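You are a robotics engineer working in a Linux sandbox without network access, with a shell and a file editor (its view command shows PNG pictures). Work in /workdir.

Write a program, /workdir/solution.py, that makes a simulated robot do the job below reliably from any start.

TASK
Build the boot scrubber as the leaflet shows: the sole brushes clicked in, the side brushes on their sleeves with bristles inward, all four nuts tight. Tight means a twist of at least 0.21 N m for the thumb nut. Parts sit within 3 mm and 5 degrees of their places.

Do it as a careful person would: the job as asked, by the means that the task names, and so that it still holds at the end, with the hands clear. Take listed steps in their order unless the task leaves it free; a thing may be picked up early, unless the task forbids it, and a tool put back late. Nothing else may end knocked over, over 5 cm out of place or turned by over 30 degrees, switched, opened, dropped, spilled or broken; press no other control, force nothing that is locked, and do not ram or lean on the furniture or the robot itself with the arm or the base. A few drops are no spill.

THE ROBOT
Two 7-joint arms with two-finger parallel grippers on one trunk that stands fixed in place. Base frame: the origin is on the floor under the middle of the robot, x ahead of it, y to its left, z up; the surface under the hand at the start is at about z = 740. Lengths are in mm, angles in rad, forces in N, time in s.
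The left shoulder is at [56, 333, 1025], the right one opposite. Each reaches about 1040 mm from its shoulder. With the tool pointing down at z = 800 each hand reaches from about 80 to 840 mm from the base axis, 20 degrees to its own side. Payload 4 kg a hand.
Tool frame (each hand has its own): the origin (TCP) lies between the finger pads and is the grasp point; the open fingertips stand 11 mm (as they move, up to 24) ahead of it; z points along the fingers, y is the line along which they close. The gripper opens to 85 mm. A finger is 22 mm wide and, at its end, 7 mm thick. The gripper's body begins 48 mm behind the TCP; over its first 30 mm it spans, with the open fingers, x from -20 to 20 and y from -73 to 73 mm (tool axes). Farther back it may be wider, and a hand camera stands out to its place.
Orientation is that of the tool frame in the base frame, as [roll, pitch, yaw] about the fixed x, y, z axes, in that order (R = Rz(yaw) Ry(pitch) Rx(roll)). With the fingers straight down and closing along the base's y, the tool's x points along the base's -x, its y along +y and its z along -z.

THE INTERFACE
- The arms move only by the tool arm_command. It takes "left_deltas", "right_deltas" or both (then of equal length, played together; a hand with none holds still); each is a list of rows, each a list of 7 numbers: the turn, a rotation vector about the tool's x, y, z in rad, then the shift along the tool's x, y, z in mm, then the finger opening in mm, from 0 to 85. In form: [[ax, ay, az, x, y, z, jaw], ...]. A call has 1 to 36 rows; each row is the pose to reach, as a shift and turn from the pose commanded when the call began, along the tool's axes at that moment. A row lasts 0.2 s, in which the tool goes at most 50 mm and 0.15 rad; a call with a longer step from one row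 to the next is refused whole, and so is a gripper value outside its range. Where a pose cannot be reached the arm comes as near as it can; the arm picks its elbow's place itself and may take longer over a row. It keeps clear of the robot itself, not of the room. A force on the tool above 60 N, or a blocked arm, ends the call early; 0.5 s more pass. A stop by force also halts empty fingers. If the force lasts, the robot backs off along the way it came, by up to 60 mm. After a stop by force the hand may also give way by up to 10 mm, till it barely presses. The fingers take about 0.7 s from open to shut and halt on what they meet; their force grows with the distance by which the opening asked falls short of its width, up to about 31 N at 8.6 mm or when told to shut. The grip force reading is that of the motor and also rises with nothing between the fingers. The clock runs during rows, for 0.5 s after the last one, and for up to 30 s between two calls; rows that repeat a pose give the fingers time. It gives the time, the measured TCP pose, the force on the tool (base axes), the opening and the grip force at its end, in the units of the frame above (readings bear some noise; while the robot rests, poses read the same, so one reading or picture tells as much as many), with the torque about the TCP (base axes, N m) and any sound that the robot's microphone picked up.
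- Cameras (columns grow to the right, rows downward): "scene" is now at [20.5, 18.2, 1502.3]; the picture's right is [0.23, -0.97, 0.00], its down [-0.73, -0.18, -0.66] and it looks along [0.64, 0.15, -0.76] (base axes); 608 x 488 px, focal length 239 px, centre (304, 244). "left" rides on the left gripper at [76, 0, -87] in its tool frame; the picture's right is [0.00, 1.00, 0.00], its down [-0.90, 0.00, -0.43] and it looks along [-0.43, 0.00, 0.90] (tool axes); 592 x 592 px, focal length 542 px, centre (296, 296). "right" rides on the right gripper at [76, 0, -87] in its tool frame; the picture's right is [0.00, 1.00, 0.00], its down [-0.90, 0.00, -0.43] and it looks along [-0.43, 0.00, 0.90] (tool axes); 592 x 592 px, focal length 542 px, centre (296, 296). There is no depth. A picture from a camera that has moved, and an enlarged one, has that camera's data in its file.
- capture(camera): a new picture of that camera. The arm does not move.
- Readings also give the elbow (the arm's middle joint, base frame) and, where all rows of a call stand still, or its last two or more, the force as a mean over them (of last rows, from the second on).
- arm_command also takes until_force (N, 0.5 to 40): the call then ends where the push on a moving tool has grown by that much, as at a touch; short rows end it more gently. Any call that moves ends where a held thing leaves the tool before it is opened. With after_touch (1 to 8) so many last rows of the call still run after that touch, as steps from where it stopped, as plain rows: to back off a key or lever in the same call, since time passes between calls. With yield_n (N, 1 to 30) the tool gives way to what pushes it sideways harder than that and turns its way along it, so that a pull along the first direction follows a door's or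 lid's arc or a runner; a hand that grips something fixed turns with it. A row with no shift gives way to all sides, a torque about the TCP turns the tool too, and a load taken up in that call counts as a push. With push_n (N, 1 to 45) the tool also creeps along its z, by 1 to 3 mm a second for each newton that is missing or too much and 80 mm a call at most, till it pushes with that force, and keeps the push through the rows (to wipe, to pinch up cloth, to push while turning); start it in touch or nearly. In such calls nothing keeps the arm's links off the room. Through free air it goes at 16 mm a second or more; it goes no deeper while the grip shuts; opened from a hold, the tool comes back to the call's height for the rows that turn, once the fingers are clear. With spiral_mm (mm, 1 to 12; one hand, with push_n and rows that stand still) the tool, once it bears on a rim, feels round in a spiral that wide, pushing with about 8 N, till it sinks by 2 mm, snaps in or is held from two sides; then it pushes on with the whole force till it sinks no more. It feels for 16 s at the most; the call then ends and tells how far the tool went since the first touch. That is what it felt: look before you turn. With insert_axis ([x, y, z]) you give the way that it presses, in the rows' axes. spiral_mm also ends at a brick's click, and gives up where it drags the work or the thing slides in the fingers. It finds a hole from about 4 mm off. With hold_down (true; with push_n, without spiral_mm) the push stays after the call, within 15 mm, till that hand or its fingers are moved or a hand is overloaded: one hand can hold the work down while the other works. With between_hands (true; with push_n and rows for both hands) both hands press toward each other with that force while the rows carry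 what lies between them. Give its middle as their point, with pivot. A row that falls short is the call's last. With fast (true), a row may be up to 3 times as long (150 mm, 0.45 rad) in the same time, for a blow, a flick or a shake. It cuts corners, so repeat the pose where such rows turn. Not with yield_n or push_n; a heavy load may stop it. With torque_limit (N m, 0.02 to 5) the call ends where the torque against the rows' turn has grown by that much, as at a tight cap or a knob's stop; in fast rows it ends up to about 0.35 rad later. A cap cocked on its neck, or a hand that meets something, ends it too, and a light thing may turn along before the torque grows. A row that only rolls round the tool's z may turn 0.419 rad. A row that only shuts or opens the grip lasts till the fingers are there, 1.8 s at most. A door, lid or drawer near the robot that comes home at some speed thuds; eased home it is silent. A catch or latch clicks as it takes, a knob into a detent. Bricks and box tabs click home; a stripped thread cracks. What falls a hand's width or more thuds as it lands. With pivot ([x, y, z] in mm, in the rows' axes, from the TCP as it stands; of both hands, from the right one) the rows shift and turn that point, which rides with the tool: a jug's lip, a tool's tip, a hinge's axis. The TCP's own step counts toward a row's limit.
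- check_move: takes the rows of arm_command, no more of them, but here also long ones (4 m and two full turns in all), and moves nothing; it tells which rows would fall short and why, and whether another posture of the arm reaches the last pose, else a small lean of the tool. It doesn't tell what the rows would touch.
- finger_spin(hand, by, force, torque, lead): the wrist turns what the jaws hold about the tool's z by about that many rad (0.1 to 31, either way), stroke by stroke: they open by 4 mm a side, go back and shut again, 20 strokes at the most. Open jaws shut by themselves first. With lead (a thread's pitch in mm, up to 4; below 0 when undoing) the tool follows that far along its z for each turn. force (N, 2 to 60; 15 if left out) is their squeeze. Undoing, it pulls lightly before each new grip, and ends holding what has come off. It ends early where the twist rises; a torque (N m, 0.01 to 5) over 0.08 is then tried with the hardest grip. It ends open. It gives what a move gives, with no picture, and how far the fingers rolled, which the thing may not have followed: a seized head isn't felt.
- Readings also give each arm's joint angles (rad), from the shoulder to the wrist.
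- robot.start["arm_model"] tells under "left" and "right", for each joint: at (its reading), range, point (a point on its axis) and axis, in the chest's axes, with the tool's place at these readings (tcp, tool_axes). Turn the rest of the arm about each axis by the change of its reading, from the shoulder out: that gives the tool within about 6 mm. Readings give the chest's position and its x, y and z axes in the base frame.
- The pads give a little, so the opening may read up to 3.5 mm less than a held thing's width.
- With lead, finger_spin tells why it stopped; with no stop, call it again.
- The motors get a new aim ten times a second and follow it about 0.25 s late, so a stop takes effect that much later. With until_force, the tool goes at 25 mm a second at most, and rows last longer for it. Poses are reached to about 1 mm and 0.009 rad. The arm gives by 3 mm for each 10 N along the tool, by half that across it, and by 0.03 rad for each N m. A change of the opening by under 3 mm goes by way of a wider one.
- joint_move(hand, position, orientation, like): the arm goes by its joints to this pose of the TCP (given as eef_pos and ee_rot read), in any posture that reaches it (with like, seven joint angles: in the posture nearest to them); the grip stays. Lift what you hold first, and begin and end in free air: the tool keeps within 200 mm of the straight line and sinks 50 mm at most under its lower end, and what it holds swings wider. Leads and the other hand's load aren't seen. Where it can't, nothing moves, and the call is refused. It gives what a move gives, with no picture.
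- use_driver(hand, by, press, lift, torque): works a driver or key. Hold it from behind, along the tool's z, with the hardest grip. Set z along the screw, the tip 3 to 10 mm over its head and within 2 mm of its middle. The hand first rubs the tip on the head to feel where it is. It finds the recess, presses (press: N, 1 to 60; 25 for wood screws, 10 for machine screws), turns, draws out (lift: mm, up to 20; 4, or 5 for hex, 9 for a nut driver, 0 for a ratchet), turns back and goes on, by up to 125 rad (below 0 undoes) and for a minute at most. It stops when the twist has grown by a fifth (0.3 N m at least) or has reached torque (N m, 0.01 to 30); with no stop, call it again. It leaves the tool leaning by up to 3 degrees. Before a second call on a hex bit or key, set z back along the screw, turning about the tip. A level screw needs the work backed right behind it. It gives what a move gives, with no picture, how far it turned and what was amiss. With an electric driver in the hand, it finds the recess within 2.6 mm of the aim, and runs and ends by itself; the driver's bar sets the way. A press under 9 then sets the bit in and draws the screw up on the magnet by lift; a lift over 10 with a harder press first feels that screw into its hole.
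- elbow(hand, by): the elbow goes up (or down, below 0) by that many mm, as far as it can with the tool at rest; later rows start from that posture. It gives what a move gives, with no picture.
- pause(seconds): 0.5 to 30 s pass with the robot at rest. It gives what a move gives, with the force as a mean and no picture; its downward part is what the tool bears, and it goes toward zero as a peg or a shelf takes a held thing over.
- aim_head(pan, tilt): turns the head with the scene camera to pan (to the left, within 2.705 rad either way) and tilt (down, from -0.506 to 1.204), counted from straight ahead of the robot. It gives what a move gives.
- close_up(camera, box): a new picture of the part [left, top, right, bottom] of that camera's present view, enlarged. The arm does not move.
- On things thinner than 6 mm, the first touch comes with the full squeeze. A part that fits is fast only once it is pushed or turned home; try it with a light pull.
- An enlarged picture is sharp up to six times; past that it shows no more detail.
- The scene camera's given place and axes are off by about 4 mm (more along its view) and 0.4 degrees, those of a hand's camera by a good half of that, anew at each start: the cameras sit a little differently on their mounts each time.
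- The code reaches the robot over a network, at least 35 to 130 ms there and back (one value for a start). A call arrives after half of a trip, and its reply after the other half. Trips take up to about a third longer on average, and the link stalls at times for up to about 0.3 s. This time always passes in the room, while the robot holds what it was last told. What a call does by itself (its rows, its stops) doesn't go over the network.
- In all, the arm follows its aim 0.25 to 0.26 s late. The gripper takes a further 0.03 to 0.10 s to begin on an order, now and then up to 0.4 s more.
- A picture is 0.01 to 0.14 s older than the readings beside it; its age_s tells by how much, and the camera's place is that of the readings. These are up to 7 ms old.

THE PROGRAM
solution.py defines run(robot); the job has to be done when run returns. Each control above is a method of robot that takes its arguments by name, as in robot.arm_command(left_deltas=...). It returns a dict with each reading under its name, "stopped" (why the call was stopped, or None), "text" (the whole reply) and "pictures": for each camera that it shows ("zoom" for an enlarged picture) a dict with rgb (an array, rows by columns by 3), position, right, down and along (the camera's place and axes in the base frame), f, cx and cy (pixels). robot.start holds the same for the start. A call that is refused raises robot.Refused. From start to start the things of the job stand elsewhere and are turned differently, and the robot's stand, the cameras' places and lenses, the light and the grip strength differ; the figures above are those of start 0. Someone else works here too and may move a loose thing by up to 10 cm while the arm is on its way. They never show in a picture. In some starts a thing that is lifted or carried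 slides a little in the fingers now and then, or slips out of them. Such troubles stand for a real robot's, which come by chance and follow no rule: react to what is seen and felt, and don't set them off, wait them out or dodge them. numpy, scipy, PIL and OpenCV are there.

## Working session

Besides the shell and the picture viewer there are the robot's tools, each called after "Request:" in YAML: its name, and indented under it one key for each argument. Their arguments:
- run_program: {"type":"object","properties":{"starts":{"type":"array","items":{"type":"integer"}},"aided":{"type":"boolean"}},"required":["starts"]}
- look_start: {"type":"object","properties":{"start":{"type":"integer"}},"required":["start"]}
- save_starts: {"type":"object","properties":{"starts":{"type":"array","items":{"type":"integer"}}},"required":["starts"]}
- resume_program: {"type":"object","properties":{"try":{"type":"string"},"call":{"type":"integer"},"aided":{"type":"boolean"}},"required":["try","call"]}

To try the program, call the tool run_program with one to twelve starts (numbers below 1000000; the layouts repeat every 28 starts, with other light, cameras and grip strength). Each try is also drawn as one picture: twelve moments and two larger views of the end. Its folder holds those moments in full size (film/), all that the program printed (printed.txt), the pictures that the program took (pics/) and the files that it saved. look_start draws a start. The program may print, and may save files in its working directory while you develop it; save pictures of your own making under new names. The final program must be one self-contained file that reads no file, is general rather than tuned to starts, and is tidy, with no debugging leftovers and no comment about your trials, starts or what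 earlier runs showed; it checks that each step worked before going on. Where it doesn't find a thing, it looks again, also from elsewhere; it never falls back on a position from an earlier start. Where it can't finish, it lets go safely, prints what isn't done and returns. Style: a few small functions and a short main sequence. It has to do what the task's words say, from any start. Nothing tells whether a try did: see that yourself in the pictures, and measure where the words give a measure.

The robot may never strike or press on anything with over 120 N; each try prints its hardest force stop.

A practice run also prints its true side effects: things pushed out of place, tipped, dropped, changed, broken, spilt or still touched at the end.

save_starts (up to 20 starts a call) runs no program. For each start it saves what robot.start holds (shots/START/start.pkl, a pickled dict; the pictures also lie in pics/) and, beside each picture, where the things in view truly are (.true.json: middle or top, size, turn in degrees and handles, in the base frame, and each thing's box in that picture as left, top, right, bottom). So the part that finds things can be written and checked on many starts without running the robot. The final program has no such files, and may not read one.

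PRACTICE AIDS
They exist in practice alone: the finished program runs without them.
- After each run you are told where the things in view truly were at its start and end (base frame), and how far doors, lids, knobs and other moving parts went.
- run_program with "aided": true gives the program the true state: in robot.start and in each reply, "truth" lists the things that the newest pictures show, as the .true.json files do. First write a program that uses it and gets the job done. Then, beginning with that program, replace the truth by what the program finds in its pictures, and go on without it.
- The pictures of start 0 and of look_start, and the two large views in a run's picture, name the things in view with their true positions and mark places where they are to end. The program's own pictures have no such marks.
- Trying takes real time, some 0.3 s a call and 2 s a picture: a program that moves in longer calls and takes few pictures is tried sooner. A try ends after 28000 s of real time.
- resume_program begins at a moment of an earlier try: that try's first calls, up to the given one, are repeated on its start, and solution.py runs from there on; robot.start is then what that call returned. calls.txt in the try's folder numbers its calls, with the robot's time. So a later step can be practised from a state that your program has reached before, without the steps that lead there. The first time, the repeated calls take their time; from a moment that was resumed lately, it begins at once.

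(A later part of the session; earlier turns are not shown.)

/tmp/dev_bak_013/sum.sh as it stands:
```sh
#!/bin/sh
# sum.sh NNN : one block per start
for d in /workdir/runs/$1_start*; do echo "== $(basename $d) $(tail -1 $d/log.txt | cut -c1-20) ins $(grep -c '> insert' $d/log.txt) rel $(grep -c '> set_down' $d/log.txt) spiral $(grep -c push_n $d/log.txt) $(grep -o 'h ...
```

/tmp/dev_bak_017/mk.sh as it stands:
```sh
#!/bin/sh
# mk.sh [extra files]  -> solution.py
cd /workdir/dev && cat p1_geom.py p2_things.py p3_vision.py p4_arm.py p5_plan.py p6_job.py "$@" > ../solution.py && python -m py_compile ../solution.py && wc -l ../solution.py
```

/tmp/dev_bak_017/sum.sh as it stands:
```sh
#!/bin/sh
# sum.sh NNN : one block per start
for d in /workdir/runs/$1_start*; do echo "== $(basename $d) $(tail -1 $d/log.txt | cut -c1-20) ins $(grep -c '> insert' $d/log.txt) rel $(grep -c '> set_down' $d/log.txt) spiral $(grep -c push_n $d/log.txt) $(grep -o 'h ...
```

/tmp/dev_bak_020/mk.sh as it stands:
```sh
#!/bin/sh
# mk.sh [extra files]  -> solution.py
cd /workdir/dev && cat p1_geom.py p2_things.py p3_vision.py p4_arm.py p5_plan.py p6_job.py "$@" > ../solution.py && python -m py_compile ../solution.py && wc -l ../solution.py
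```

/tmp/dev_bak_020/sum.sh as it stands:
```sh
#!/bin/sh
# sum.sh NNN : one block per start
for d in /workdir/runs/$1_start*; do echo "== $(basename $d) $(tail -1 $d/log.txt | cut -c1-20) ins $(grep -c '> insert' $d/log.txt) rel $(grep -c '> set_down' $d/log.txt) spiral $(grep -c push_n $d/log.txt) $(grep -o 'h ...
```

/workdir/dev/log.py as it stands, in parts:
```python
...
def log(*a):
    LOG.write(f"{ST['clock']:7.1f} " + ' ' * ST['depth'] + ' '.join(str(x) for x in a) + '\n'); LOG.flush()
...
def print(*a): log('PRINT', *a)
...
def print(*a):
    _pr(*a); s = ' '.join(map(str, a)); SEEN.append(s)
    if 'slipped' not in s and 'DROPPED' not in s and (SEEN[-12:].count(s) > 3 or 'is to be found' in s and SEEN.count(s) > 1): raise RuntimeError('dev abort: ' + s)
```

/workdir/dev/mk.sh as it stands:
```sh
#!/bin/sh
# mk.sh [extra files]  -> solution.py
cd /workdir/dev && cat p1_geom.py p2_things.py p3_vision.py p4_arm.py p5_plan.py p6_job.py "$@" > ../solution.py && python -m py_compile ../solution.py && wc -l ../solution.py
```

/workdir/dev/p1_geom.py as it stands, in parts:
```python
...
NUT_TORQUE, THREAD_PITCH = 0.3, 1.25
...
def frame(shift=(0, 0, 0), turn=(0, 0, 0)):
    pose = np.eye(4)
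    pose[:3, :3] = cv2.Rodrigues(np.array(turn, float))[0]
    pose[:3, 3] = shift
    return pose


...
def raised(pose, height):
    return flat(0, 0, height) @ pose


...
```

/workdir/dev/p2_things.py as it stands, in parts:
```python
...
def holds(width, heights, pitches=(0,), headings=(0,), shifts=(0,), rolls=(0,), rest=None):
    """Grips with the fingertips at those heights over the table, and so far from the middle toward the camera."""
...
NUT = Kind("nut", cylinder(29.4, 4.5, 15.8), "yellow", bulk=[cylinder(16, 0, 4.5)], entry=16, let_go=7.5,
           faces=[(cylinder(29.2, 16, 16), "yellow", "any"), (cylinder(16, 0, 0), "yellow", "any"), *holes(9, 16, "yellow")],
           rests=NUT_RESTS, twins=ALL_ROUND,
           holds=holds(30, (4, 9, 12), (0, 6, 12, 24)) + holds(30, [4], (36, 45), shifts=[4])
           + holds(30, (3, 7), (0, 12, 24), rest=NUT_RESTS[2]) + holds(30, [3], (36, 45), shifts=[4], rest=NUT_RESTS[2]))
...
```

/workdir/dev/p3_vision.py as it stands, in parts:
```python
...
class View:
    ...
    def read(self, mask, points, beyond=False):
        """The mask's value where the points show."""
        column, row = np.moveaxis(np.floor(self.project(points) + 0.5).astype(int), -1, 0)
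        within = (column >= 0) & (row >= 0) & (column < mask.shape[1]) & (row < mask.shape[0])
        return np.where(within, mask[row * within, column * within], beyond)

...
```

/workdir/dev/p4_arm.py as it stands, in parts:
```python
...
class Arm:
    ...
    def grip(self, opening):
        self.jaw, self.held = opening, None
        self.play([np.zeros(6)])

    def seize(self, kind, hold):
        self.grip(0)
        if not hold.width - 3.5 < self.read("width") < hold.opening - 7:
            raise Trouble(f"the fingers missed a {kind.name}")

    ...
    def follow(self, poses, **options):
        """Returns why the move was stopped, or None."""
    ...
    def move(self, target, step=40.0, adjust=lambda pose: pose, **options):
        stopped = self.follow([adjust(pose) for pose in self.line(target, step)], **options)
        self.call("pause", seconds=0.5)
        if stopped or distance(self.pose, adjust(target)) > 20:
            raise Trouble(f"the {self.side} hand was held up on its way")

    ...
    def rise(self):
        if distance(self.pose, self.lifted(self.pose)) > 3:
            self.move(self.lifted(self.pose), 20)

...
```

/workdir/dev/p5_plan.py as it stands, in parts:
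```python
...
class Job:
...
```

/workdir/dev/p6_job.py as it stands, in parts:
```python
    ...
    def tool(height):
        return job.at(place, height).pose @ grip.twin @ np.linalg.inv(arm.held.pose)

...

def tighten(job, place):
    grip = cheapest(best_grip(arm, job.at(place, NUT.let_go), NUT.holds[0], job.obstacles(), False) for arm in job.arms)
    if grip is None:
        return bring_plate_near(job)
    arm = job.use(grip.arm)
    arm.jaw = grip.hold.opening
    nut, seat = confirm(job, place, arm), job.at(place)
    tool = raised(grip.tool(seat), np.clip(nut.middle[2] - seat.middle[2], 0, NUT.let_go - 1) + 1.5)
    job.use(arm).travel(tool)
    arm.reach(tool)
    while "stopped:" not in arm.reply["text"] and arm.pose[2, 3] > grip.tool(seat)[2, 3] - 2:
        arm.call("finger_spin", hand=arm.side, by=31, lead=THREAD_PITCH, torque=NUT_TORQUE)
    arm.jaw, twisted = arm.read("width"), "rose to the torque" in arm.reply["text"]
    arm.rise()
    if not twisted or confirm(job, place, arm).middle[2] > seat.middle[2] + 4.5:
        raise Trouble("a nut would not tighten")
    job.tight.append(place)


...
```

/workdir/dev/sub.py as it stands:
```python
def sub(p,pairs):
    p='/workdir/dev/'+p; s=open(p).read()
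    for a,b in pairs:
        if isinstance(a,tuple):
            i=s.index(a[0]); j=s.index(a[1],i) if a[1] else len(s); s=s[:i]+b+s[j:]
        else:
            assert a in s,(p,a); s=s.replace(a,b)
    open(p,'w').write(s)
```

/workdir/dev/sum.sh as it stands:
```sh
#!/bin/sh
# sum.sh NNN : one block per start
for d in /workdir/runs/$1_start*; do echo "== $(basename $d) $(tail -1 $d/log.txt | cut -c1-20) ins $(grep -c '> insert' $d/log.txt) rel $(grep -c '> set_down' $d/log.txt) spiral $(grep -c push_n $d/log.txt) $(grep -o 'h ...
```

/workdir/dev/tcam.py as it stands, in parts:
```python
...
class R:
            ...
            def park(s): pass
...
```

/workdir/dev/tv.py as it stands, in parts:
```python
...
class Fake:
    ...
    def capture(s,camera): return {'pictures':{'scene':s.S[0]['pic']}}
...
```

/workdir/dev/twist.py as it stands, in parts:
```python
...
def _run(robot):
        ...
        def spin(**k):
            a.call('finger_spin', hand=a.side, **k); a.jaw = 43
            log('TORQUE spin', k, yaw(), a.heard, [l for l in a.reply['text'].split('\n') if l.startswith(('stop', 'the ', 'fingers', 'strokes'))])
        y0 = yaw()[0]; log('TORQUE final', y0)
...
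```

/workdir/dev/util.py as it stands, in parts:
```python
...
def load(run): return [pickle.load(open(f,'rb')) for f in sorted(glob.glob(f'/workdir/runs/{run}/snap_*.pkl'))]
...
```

Request:
run_program:
  starts: [56,57,69,62]
  aided: true

```text
start 56: the program ran to its end; ended at 1169 s after 650 calls; force stops 0; side effects: none; picture: runs/023_start56/film.png
truly, at the start (base frame, mm): scrubber plate middle [500.0, 72.0, 799.0], turned -89.0 degrees; side brush middle [561.0, -142.0, 762.0], turned -176.0 degrees; side brush middle [447.0, -302.0, 762.0], turned 0.0 degrees; spacer sleeve middle [348.0, 173.0, 765.0], turned 147.0 degrees; spacer sleeve middle [665.0, 168.0, 765.0], turned 142.0 degrees; spacer sleeve middle [326.0, 400.0, 765.0], turned 125.0 degrees; spacer sleeve middle [606.0, 222.0, 765.0], turned 77.0 degrees; sole brush middle [378.0, 351.0, 762.0], turned 94.0 degrees; sole brush middle [484.0, 403.0, 762.0], turned -174.0 degrees; sole brush middle [479.0, 537.0, 762.0], turned 4.0 degrees; thumb nut middle [336.0, 4.0, 748.0], turned 37.0 degrees; thumb nut middle [684.0, 71.0, 748.0], turned -142.0 degrees; thumb nut middle [630.0, -365.0, 748.0], turned 35.0 degrees; thumb nut middle [651.0, 14.0, 748.0], turned -16.0 degrees; leaflet middle [839.0, 120.0, 873.0], turned -89.0 degrees
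truly, at the end (base frame, mm): scrubber plate middle [500.0, 71.0, 799.0], turned -88.0 degrees; side brush middle [497.0, 150.0, 821.0], turned -178.0 degrees; side brush middle [503.0, -7.0, 821.0], turned 1.0 degrees; spacer sleeve middle [568.0, -19.0, 774.0], turned 103.0 degrees; spacer sleeve middle [432.0, 161.0, 774.0], turned 137.0 degrees; spacer sleeve middle [564.0, 165.0, 774.0], turned 113.0 degrees; spacer sleeve middle [437.0, -23.0, 774.0], turned 4.0 degrees; sole brush middle [378.0, 351.0, 762.0], turned 94.0 degrees; sole brush middle [484.0, 403.0, 762.0], turned -174.0 degrees; sole brush middle [479.0, 537.0, 762.0], turned 4.0 degrees; thumb nut middle [336.0, 4.0, 748.0], turned 37.0 degrees; thumb nut middle [684.0, 71.0, 748.0], turned -142.0 degrees; thumb nut middle [436.0, -23.0, 851.0], turned -6.0 degrees; thumb nut middle [651.0, 14.0, 748.0], turned -16.0 degrees

start 57: the program ran to its end; ended at 1255 s after 693 calls; force stops 0; side effects: none; picture: runs/023_start57/film.png
truly, at the start (base frame, mm): scrubber plate middle [585.0, -103.0, 799.0], turned -92.0 degrees; side brush middle [539.0, -274.0, 762.0], turned -1.0 degrees; side brush middle [605.0, -540.0, 762.0], turned 16.0 degrees; spacer sleeve middle [436.0, 287.0, 765.0], turned -160.0 degrees; spacer sleeve middle [426.0, -38.0, 765.0], turned -41.0 degrees; spacer sleeve middle [790.0, -38.0, 765.0], turned -31.0 degrees; spacer sleeve middle [870.0, 179.0, 765.0], turned 130.0 degrees; sole brush middle [738.0, 89.0, 762.0], turned -93.0 degrees; sole brush middle [609.0, 99.0, 762.0], turned -43.0 degrees; sole brush middle [454.0, 215.0, 762.0], turned 156.0 degrees; thumb nut middle [750.0, -271.0, 748.0], turned 38.0 degrees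; thumb nut middle [667.0, -401.0, 748.0], turned -61.0 degrees; thumb nut middle [615.0, -390.0, 748.0], turned -83.0 degrees; thumb nut middle [758.0, -336.0, 748.0], turned 110.0 degrees
truly, at the end (base frame, mm): scrubber plate middle [585.0, -104.0, 799.0], turned -92.0 degrees; side brush middle [588.0, -26.0, 821.0], turned 179.0 degrees; side brush middle [582.0, -182.0, 821.0], turned -2.0 degrees; spacer sleeve middle [522.0, -10.0, 774.0], turned 110.0 degrees; spacer sleeve middle [516.0, -194.0, 774.0], turned -50.0 degrees; spacer sleeve middle [649.0, -197.0, 774.0], turned 28.0 degrees; spacer sleeve middle [654.0, -14.0, 774.0], turned 73.0 degrees; sole brush middle [738.0, 89.0, 762.0], turned -93.0 degrees; sole brush middle [609.0, 99.0, 762.0], turned -43.0 degrees; sole brush middle [454.0, 215.0, 762.0], turned 156.0 degrees; thumb nut middle [750.0, -271.0, 748.0], turned 38.0 degrees; thumb nut middle [667.0, -401.0, 748.0], turned -61.0 degrees; thumb nut middle [516.0, -193.0, 851.0], turned -93.0 degrees; thumb nut middle [758.0, -336.0, 748.0], turned 110.0 degrees

start 69: the program ran to its end; ended at 1205 s after 653 calls; force stops 0; side effects: none; picture: runs/023_start69/film.png
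truly, at the start (base frame, mm): scrubber plate middle [487.0, 53.0, 799.0], turned -92.0 degrees; side brush middle [492.0, -149.0, 762.0], turned 171.0 degrees; side brush middle [519.0, -352.0, 762.0], turned 70.0 degrees; spacer sleeve middle [456.0, 395.0, 765.0], turned -101.0 degrees; spacer sleeve middle [482.0, 525.0, 750.0], turned 177.0 degrees; spacer sleeve middle [700.0, 365.0, 765.0], turned 141.0 degrees; spacer sleeve middle [381.0, 524.0, 765.0], turned 53.0 degrees; sole brush middle [467.0, 293.0, 762.0], turned -117.0 degrees; sole brush middle [664.0, 302.0, 762.0], turned -174.0 degrees; sole brush middle [693.0, 110.0, 762.0], turned -54.0 degrees; thumb nut middle [729.0, -204.0, 748.0], turned -38.0 degrees; thumb nut middle [740.0, -126.0, 748.0], turned 39.0 degrees; thumb nut middle [734.0, -63.0, 748.0], turned -60.0 degrees; thumb nut middle [646.0, -117.0, 748.0], turned -23.0 degrees
truly, at the end (base frame, mm): scrubber plate middle [487.0, 52.0, 799.0], turned -92.0 degrees; side brush middle [489.0, 131.0, 821.0], turned 178.0 degrees; side brush middle [484.0, -26.0, 821.0], turned -2.0 degrees; spacer sleeve middle [418.0, -38.0, 774.0], turned -160.0 degrees; spacer sleeve middle [556.0, 142.0, 774.0], turned 169.0 degrees; sole brush middle [467.0, 293.0, 762.0], turned -117.0 degrees; sole brush middle [664.0, 302.0, 762.0], turned -174.0 degrees; sole brush middle [693.0, 110.0, 762.0], turned -54.0 degrees; thumb nut middle [729.0, -204.0, 748.0], turned -38.0 degrees; thumb nut middle [740.0, -126.0, 748.0], turned 39.0 degrees; thumb nut middle [734.0, -63.0, 748.0], turned -60.0 degrees; thumb nut middle [417.0, -37.0, 851.0], turned -85.0 degrees

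start 62: the program ran to its end; ended at 1269 s after 667 calls; force stops 0; side effects: none; picture: runs/023_start62/film.png
truly, at the start (base frame, mm): scrubber plate middle [609.0, 89.0, 799.0], turned -9.0 degrees; side brush middle [568.0, -111.0, 762.0], turned 9.0 degrees; side brush middle [488.0, -254.0, 762.0], turned -180.0 degrees; spacer sleeve middle [599.0, 391.0, 765.0], turned 88.0 degrees; spacer sleeve middle [700.0, 478.0, 765.0], turned -151.0 degrees; spacer sleeve middle [596.0, 536.0, 765.0], turned -23.0 degrees; spacer sleeve middle [436.0, 470.0, 773.0], turned 5.0 degrees; sole brush middle [466.0, 324.0, 762.0], turned -56.0 degrees; sole brush middle [547.0, 289.0, 762.0], turned -90.0 degrees; sole brush middle [670.0, 305.0, 762.0], turned -144.0 degrees; thumb nut middle [645.0, -252.0, 748.0], turned 135.0 degrees; thumb nut middle [394.0, -117.0, 748.0], turned -128.0 degrees; thumb nut middle [734.0, -200.0, 748.0], turned -10.0 degrees; thumb nut middle [626.0, -312.0, 748.0], turned 33.0 degrees
truly, at the end (base frame, mm): scrubber plate middle [556.0, 103.0, 799.0], turned -9.0 degrees; side brush middle [633.0, 92.0, 821.0], turned 81.0 degrees; side brush middle [480.0, 115.0, 821.0], turned -99.0 degrees; spacer sleeve middle [476.0, 183.0, 774.0], turned 71.0 degrees; spacer sleeve middle [637.0, 24.0, 774.0], turned -176.0 degrees; spacer sleeve middle [455.0, 52.0, 774.0], turned -73.0 degrees; sole brush middle [466.0, 324.0, 762.0], turned -56.0 degrees; sole brush middle [547.0, 289.0, 762.0], turned -90.0 degrees; sole brush middle [670.0, 305.0, 762.0], turned -144.0 degrees; thumb nut middle [645.0, -252.0, 748.0], turned 135.0 degrees; thumb nut middle [455.0, 52.0, 851.0], turned -112.0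 degrees; thumb nut middle [734.0, -200.0, 748.0], turned -10.0 degrees; thumb nut middle [626.0, -312.0, 748.0], turned 33.0 degrees
```

```bash
cd /workdir; dev/sum.sh 023; for d in runs/023_*; do echo $d; grep "TORQUE" $d/log.txt | cut -c16-230 | sed "s/\[[0-9., -]*\], //; s/'fingers //; s/the twist at the wrist rose to the torque asked for/rose/; s/'force': 60//; s/'lead': 1.25, //; s/ f[0-9.]* / /"; done
```

```text
== 023_start56  1168.6 cpu 59.13337 ins 7 rel 0 spiral 0 
== 023_start57  1255.0 cpu 64.33213 ins 7 rel 3 spiral 0 
== 023_start62  1268.8 cpu 83.09359 ins 7 rel 0 spiral 0 
== 023_start69  1205.2 cpu 58.47582 ins 7 rel 1 spiral 0 
runs/023_start56
final 2.0
spin {'by': -0.35, 'torque': 1.0, } (22.0, [-88.0])  [rolled: -0.349', 'strokes: 1']
shut T -0.016+-0.020 h-113.54 w29.5  20.0
turn 0 T 0.023+-0.031 h-115.03 w29.5  19.0
turn 1 T 0.025+-0.023 h-116.69 w29.5  18.0
turn 2 T -0.004+-0.025 h-118.29 w29.5  18.0
turn 3 T -0.032+-0.022 h-119.90 w29.5  18.0
turn 4 T -0.029+-0.020 h-121.50 w28.8  18.0
turn 5 T -0.006+-0.025 h-123.05 w28.8  18.0
turn 6 T -0.004+-0.033 h-124.59 w28.8  16.0
turn 7 T -0.012+-0.044 h-126.31 w28.3  15.0
turn 8 T 0.037+-0.025 h-127.98 w28.3  13.0
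turn 9 T -0.004+-0.067 h-129.52 w28.3  12.0
turn 10 T 0.034+-0.039 h-131.01 w28.3  11.0
turn 11 T 0.038+-0.085 h-132.50 w28.3  10.0
turn 12 T 0.036+-0.059 h-133.93 w28.3  8.0
turn 13 T 0.040+-0.050 h-135.71 w28.3  7.0
turn 14 T 0.073+-0.077 h-137.20 w28.3  5.0
turn 15 T 0.048+-0.050 h-138.80 w28.3  4.0
turn 16 T 0.160+-0.074 h-140.47 w28.6  2.0
turn 17 T 0.138+-0.047 h-142.01 w28.6  1.0
turn 18 T 0.103+-0.114 h-143.50 w28.6  0.0
turn 19 T 0.155+-0.127 h-145.34 w28.6  -2.0
turn 20 T 0.173+-0.107 h-146.54 w28.6  -3.0
turn 21 T 0.160+-0.127 h-148.20 w28.6  -4.0
open -4.0
spin {'by': 5, 'torque': 0.3} (-2.0, [-88.0])  [rolled: 0.017', 'strokes: 2', 'stopped: rose']
spin {'by': 5, 'torque': 0.3} (-3.0, [-88.0])  [rolled: 1.239', 'strokes: 3', 'stopped: rose']
spin {'by': 5, 'torque': 1.0} (-4.0, [-88.0])  [rolled: 4.992', 'strokes: 3']
spin {'by': 5, 'torque': 1.0} (-5.0, [-88.0])  [rolled: 4.992', 'strokes: 3']
spin {'by': 5, 'torque': 1.0} (-6.0, [-88.0])  [rolled: 4.992', 'strokes: 5']
runs/023_start57
final -89.0
spin {'by': -0.35, 'torque': 1.0, } (-69.0, [-92.0])  [rolled: -0.349', 'strokes: 1']
shut T -0.019+-0.020 h-139.09 w28.9  20.0
turn 0 T -0.005+-0.027 h-140.52 w28.9  20.0
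turn 1 T -0.008+-0.035 h-142.30 w28.6  18.0
turn 2 T 0.020+-0.021 h-143.50 w28.6  17.0
turn 3 T 0.011+-0.046 h-145.39 w28.6  15.0
turn 4 T 0.026+-0.036 h-146.88 w28.6  14.0
turn 5 T 0.030+-0.033 h-148.43 w28.6  12.0
turn 6 T 0.044+-0.034 h-149.81 w28.6  11.0
turn 7 T 0.080+-0.048 h-151.70 w28.6  9.0
turn 8 T 0.043+-0.089 h-153.07 w28.6  8.0
turn 9 T 0.033+-0.082 h-154.79 w28.6  7.0
turn 10 T 0.018+-0.117 h-156.28 w28.6  5.0
turn 11 T 0.068+-0.111 h-158.00 w28.5  4.0
turn 12 T 0.080+-0.137 h-159.43 w28.9  3.0
turn 13 T 0.111+-0.116 h-161.09 w28.9  1.0
turn 14 T 0.136+-0.138 h-162.58 w28.9  0.0
turn 15 T 0.150+-0.071 h-164.42 w28.9  -1.0
turn 16 T 0.156+-0.094 h-165.79 w28.9  -1.0
turn 17 T 0.165+-0.066 h-167.28 w28.8  -2.0
turn 18 T 0.120+-0.061 h-169.11 w28.8  -2.0
turn 19 T 0.117+-0.081 h-170.72 w28.8  -3.0
turn 20 T 0.146+-0.087 h-172.21 w29.4  -3.0
turn 21 T 0.110+-0.076 h-173.93 w29.4  -3.0
open -3.0
spin {'by': 5, 'torque': 0.3} (-92.0, [-92.0])  [rolled: 1.065', 'strokes: 3', 'stopped: rose']
spin {'by': 5, 'torque': 0.3} (-92.0, [-92.0])  [rolled: 0.017', 'strokes: 2', 'stopped: rose']
spin {'by': 5, 'torque': 1.0} (-93.0, [-92.0])  [rolled: 4.992', 'strokes: 3']
spin {'by': 5, 'torque': 1.0} (-93.0, [-92.0])  [rolled: 4.992', 'strokes: 3']
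spin {'by': 5, 'torque': 1.0} (-93.0, [-92.0])  [rolled: 4.992', 'strokes: 4']
runs/023_start62
final -96.0
spin {'by': -0.35, 'torque': 1.0, } (-83.0, [-9.0])  [rolled: -0.349', 'strokes: 1']
spin {'by': -0.35, 'torque': 1.0, } (-63.0, [-9.0])  [rolled: -0.349', 'strokes: 1']
shut T 0.027+-0.016 h176.22 w28.0  20.0
turn 0 T 0.033+-0.022 h174.50 w28.0  18.0
turn 1 T 0.042+-0.018 h173.01 w28.0  17.0
turn 2 T 0.040+-0.025 h171.41 w28.0  15.0
turn 3 T 0.036+-0.032 h169.69 w28.0  14.0
turn 4 T 0.056+-0.015 h168.02 w28.0  12.0
turn 5 T 0.048+-0.041 h166.36 w28.0  10.0
turn 6 T 0.025+-0.065 h164.93 w28.0  9.0
turn 7 T 0.066+-0.044 h163.27 w28.0  7.0
turn 8 T -0.011+-0.051 h161.49 w28.0  6.0
turn 9 T 0.055+-0.103 h160.00 w28.0  4.0
turn 10 T 0.062+-0.102 h158.57 w28.0  3.0
turn 11 T 0.109+-0.110 h156.80 w28.0  1.0
turn 12 T 0.113+-0.086 h155.42 w28.0  0.0
turn 13 T 0.132+-0.131 h153.59 w28.7  -1.0
turn 14 T 0.150+-0.130 h152.33 w28.7  -3.0
turn 15 T 0.137+-0.147 h150.38 w28.7  -4.0
turn 16 T 0.168+-0.130 h149.17 w28.7  -5.0
turn 17 T 0.132+-0.141 h147.28 w28.7  -7.0
turn 18 T 0.155+-0.093 h145.91 w28.7  -8.0
turn 19 T 0.257+-0.118 h144.30 w28.7  -10.0
turn 20 T 0.203+-0.144 h142.70 w28.7  -11.0
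turn 21 T 0.235+-0.163 h141.10 w28.7  -12.0
open -12.0
spin {'by': 5, 'torque': 0.3} (-109.0, [-9.0])  [rolled: 1.222', 'strokes: 3', 'stopped: rose']
spin {'by': 5, 'torque': 0.3} (-109.0, [-9.0])  [rolled: 0.017', 'strokes: 2', 'stopped: rose']
spin {'by': 5, 'torque': 1.0} (-110.0, [-9.0])  [rolled: 2.496', 'strokes: 5', 'stopped: it turns too hard, or the strokes slip, at about 0.94 N m']
spin {'by': 5, 'torque': 1.0} (-111.0, [-9.0])  [rolled: 3.665', 'strokes: 5', 'stopped: it turns too hard, or the strokes slip, at about 0.59 N m']
spin {'by': 5, 'torque': 1.0} (-112.0, [-9.0])  [rolled: 4.992', 'strokes: 3']
runs/023_start69
final -72.0
spin {'by': -0.35, 'torque': 1.0, } (-52.0, [-92.0])  [rolled: -0.349', 'strokes: 1']
shut T -0.019+-0.026 h-117.43 w29.2  21.0
turn 0 T -0.036+-0.020 h-118.92 w28.7  22.0
turn 1 T -0.007+-0.033 h-120.58 w28.7  22.0
turn 2 T -0.007+-0.026 h-122.07 w28.7  20.0
turn 3 T 0.008+-0.038 h-123.68 w28.7  19.0
turn 4 T -0.017+-0.022 h-125.17 w28.7  18.0
turn 5 T 0.007+-0.026 h-126.71 w28.7  16.0
turn 6 T 0.005+-0.020 h-128.20 w28.2  15.0
turn 7 T 0.033+-0.034 h-129.87 w28.2  13.0
turn 8 T 0.048+-0.024 h-131.59 w28.2  12.0
turn 9 T 0.034+-0.037 h-133.07 w28.2  10.0
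turn 10 T 0.026+-0.047 h-134.74 w28.2  9.0
turn 11 T -0.039+-0.079 h-136.40 w28.2  7.0
turn 12 T 0.024+-0.129 h-137.89 w28.2  6.0
turn 13 T 0.070+-0.100 h-139.66 w28.2  5.0
turn 14 T 0.068+-0.127 h-141.10 w28.2  3.0
turn 15 T 0.025+-0.095 h-142.70 w28.2  2.0
turn 16 T 0.059+-0.096 h-144.19 w28.2  1.0
turn 17 T 0.109+-0.129 h-145.79 w28.8  -1.0
turn 18 T 0.142+-0.140 h-147.63 w28.8  -2.0
turn 19 T 0.145+-0.118 h-149.00 w28.8  -4.0
turn 20 T 0.062+-0.052 h-150.72 w28.8  -5.0
turn 21 T 0.232+-0.108 h-152.10 w28.8  -6.0
open -6.0
spin {'by': 5, 'torque': 0.3} (-80.0, [-92.0])  [rolled: 1.676', 'strokes: 4', 'stopped: rose']
spin {'by': 5, 'torque': 0.3} (-81.0, [-92.0])  [rolled: 0.0', 'strokes: 2', 'stopped: rose']
spin {'by': 5, 'torque': 1.0} (-82.0, [-92.0])  [rolled: 2.688', 'strokes: 5', 'stopped: it turns too hard, or the strokes slip, at about 0.74 N m']
spin {'by': 5, 'torque': 1.0} (-84.0, [-92.0])  [rolled: 4.992', 'strokes: 3']
spin {'by': 5, 'torque': 1.0} (-85.0, [-92.0])  [rolled: 3.665', 'strokes: 5', 'stopped: it turns too hard, or the strokes slip, at about 0.76 N m']
```

```bash
cd /workdir
grep -h "finge.*rose" runs/020_*/log.txt runs/019*/log.txt | sed 's/.*finge 0  //; s/F \[[^]]*\]//; s/fingers.*//' | awk '{print $3,$4,$NF}' | tr -d ']' | tr '\n' ';'; python - <<'E'
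import pickle
d=pickle.load(open('/workdir/shots/0/start.pkl','rb')); print([j['range'] for j in d['arm_model']['left']['joints']] if 'joints' in d['arm_model']['left'] else d['arm_model']['left'])
E
```

```text
871.7 h-165.4 -0.3;872.3 h-177.0 -0.6;873.1 h137.8 0.3;873.  2.5;-197. 871.9 -0.5;-193.3 875. -1.5;873.2 h-168.6 -0.3;871.6 h58.7 -2.4;-243.3 872.5 -0.5;-255. 872. -2.4;871.9 h175.4 -0.6;870.8 h36.4 -2.6;-126.9 872. -0.4;-165.7 874. -0.7;871.8 h108.8 0.7;872.5 h121.5 0.3;873.1 h175.1 -0.4;873.5 h119.5 0.4;872.2 h-166.8 -0.4;872.2 h136.4 0.5;871.9 h143.2 0.4;873.2 h-172.7 -0.5;870.8 h122.0 0.5;873.4 h110.1 0.5;871.8 h150.3 0.2;872.  0.4;872.7 h98.2 0.8;875.8 h109.0 0.4;-122.1 873.9 -0.3;-122.3 875. -0.7;873.1 h116.4 0.5;873.3 h105.1 0.5;-211.7 873.7 -2.1;872.4 h48.8 -2.4;-196.3 874. -0.5;874.4 h176.3 -0.5;-228.3 870.9 0.3;-241.1 873.4 -0.5;873.1 h157.2 -0.8;872.  -0.5;871.9 h-177.0 -0.5;872.5 h-172.2 -0.3;872.1 h124.5 0.3;871.9 h78.9 -2.0;873.  -0.6;870.9 h55.0 -2.5;872.7 h125.6 0.6;867.5 h114.9 0.6;-226.3 872.9 -0.7;874.1 h71.9 -2.1;-190.9 868. -0.5;871.6 h-177.3 -0.4;870.6 h125.8 0.4;869.8 h-166.6 -0.3;867.8 h60.2 1.2;871.  -2.5;{'at': [-0.97843, 0.56479, -1.55579, 1.62106, 0.56601, 1.51896, 2.53352], 'range': [[-3.05433, 3.05433], [-2.19911, 2.19911], [-3.05433, 3.05433], [0.03491, 2.53073], [-3.05433, 3.05433], [-2.04204, 2.04204], [-3.05433, 3.05433]], 'point': [[60.0, 330.0, -128.4], [55.5, 333.0, 0.0], [113.1, 430.0, 177.7], [173.1, 518.9, 358.8], [341.1, 395.6, 351.7], [428.0, 335.2, 346.4], [428.1, 335.0, 178.9]], 'axis': [[0.0, 0.0, -1.0], [-0.8296, 0.5584, 0.0], [0.2988, 0.444, 0.8447], [0.4592, 0.7091, -0.5351], [0.8205, -0.5695, -0.0505], [0.5702, 0.8215, 0.0005], [0.0014, -0.0004, -1.0]], 'slides': [False, False, False, False, False, False, False],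 'tcp': [428.3, 334.9, 36.9], 'tool_axes': [[-1.0, -0.0012, -0.0014], [-0.0012, 1.0, -0.0004], [0.0014, -0.0004, -1.0]]}
```

```bash
cd /workdir; cat > /tmp/e.py <<'E'
exec(open('dev/sub.py').read())
sub('p6_job.py',[("""    arm.jaw, twisted = arm.read("width"), "rose to the torque" in arm.reply["text"]
    arm.rise()
""","""    twisted = "rose to the torque" in arm.reply["text"]
    if twisted:
        snug(arm, raised(grip.tool(seat), 1.5))
    arm.rise()
"""),
("""def tighten(job, place):
""",'''def snug(arm, tool):
    """One more slow stroke on a nut that is home: it grips better than the quick ones."""
    arm.move(tool)
    arm.seize(NUT, NUT.holds[0])
    arm.follow([arm.pose @ frame(turn=(0, 0, angle)) for angle in np.linspace(0, 1, 72)], torque_limit=2 * NUT_TORQUE)
    arm.grip(NUT.holds[0].opening)


def tighten(job, place):
''')])
s=open('/workdir/dev/twist.py').read()
s='''

# ---- DEV: how much the slow stroke adds
_snug = snug
def snug(a, tool):
    def yaw():
        T = a.robot.capture(camera=a.side).get('truth') or []
        t = min([t for t in T if t['name'] == 'thumb nut'], key=lambda t: np.linalg.norm(t['centre'] - tool[:3, 3]), default={})
        return t.get('yaw')
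    out = [yaw()]
    for k in range(3):
        _snug(a, tool); out.append(yaw())
    log('TORQUE', out, a.heard)
'''
open('/workdir/dev/snug.py','w').write(s)
E
python /tmp/e.py; dev/mk.sh log.py snug.py; python -c "import solution"; grep -n "def snug" -A32 dev/p6_job.py
```

```text
1404 ../solution.py
207:def snug(arm, tool):
208-    """One more slow stroke on a nut that is home: it grips better than the quick ones."""
209-    arm.move(tool)
210-    arm.seize(NUT, NUT.holds[0])
211-    arm.follow([arm.pose @ frame(turn=(0, 0, angle)) for angle in np.linspace(0, 1, 72)], torque_limit=2 * NUT_TORQUE)
212-    arm.grip(NUT.holds[0].opening)
213-
214-
215-def tighten(job, place):
216-    grip = cheapest(best_grip(arm, job.at(place, NUT.let_go), NUT.holds[0], job.obstacles(), False) for arm in job.arms)
217-    if grip is None:
218-        return bring_plate_near(job)
219-    arm = job.use(grip.arm)
220-    arm.jaw = grip.hold.opening
221-    nut, seat = confirm(job, place, arm), job.at(place)
222-    tool = raised(grip.tool(seat), np.clip(nut.middle[2] - seat.middle[2], 0, NUT.let_go - 1) + 1.5)
223-    job.use(arm).travel(tool)
224-    arm.reach(tool)
225-    while "stopped:" not in arm.reply["text"] and arm.pose[2, 3] > grip.tool(seat)[2, 3] - 2:
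226-        arm.call("finger_spin", hand=arm.side, by=31, lead=THREAD_PITCH, torque=NUT_TORQUE)
227-    twisted = "rose to the torque" in arm.reply["text"]
228-    if twisted:
229-        snug(arm, raised(grip.tool(seat), 1.5))
230-    arm.rise()
231-    if not twisted or confirm(job, place, arm).middle[2] > seat.middle[2] + 4.5:
232-        raise Trouble("a nut would not tighten")
233-    job.tight.append(place)
234-
235-
236-def recover(job):
237-    """Frees the hands and looks at the whole table anew."""
238-    for arm in job.arms:
239-        if arm.held:
```

```bash
cd /workdir; cat > dev/smoke.py <<'E'

def _run(robot):
    job = Job(robot); arm = job.arms[0]; arm.park(); arm.jaw = 43
    arm.seize = lambda *a: arm.grip(0)
    snug(arm, raised(arm.pose, -10) @ frame(turn=(0, 0, -1.5)))
E
dev/mk.sh log.py smoke.py
```

```text
1396 ../solution.py
```

Request:
run_program:
  starts: [56]
  aided: true

```text
start 56: the program ran to its end; ended at 38 s after 19 calls; force stops 0; side effects: none; picture: runs/024_start56/film.png
truly, at the start (base frame, mm): scrubber plate middle [500.0, 72.0, 799.0], turned -89.0 degrees; side brush middle [561.0, -142.0, 762.0], turned -176.0 degrees; side brush middle [447.0, -302.0, 762.0], turned 0.0 degrees; spacer sleeve middle [348.0, 173.0, 765.0], turned 147.0 degrees; spacer sleeve middle [665.0, 168.0, 765.0], turned 142.0 degrees; spacer sleeve middle [326.0, 400.0, 765.0], turned 125.0 degrees; spacer sleeve middle [606.0, 222.0, 765.0], turned 77.0 degrees; sole brush middle [378.0, 351.0, 762.0], turned 94.0 degrees; sole brush middle [484.0, 403.0, 762.0], turned -174.0 degrees; sole brush middle [479.0, 537.0, 762.0], turned 4.0 degrees; thumb nut middle [336.0, 4.0, 748.0], turned 37.0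 degrees; thumb nut middle [684.0, 71.0, 748.0], turned -142.0 degrees; thumb nut middle [630.0, -365.0, 748.0], turned 35.0 degrees; thumb nut middle [651.0, 14.0, 748.0], turned -16.0 degrees; leaflet middle [839.0, 120.0, 873.0], turned -89.0 degrees
truly, at the end (base frame, mm): scrubber plate middle [500.0, 72.0, 799.0], turned -89.0 degrees; side brush middle [561.0, -142.0, 762.0], turned -176.0 degrees; side brush middle [447.0, -302.0, 762.0], turned 0.0 degrees; spacer sleeve middle [348.0, 173.0, 765.0], turned 147.0 degrees; spacer sleeve middle [665.0, 168.0, 765.0], turned 142.0 degrees; spacer sleeve middle [326.0, 400.0, 765.0], turned 125.0 degrees; spacer sleeve middle [606.0, 222.0, 765.0], turned 77.0 degrees; sole brush middle [378.0, 351.0, 762.0], turned 94.0 degrees; sole brush middle [484.0, 403.0, 762.0], turned -174.0 degrees; sole brush middle [479.0, 537.0, 762.0], turned 4.0 degrees; thumb nut middle [336.0, 4.0, 748.0], turned 37.0 degrees; thumb nut middle [684.0, 71.0, 748.0], turned -142.0 degrees; thumb nut middle [630.0, -365.0, 748.0], turned 35.0 degrees; thumb nut middle [651.0, 14.0, 748.0], turned -16.0 degrees
```

```bash
cd /workdir; tail -8 runs/024_start56/log.txt | cut -c1-200; dev/mk.sh log.py snug.py
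```

```text
   13.0 . #10 l arm_c 19  [402.3 639.8 999.8] h-137.7 l[ 0.  -0.1] F [0.2, 0.0, -0.2] w 85.3 q [-0.4, 0.4, 0.5, 1.5, -0.2, 1.3, 0.2]
   14.9 . #12 l arm_c 1  [399.8 640.1 999.8] h-137.5 l[ 0.1 -0. ] F [-0.6, 0.5, 0.3] w 85.3 q [-0.4, 0.4, 0.5, 1.5, -0.2, 1.3, 0.2]
   18.9 . #14 l arm_c 12  [399.7 640.6 990.4] h-52.0 l[-0.4  0. ] F [0.8, 0.4, -0.3] w 42.9 q [-0.2, 0.5, 0.8, 1.6, -0.4, 1.3, -1.1]
   21.2 . #16 l arm_c 1  [399.2 640.3 990.4] h-52.0 l[-0.2  0.1] F [0.2, 0.0, -1.0] w 0.0 q [-0.2, 0.5, 0.8, 1.6, -0.4, 1.3, -1.2]
   28.9 . #17 l arm_c 36  [398.7 641.1 990.2] h-80.2 l[-0.1  0.1] F [-0.8, 0.1, -0.6] w 0.0 q [-0.3, 0.5, 0.7, 1.6, -0.3, 1.2, -0.7]
   36.7 . #18 l arm_c 36  [399.5 640.8 990.4] h-109.0 l[0.1 0.1] F [0.6, 1.1, -0.7] w 0.0 q [-0.4, 0.4, 0.6, 1.5, -0.2, 1.2, -0.3]
   37.9 . #19 l arm_c 1  [399.6 640.7 990.4] h-109.3 l[ 0.1 -0. ] F [-1.6, -0.3, 0.3] w 43.7 q [-0.4, 0.4, 0.6, 1.5, -0.2, 1.2, -0.3]
   37.9 cpu 0.725630323
1404 ../solution.py
```

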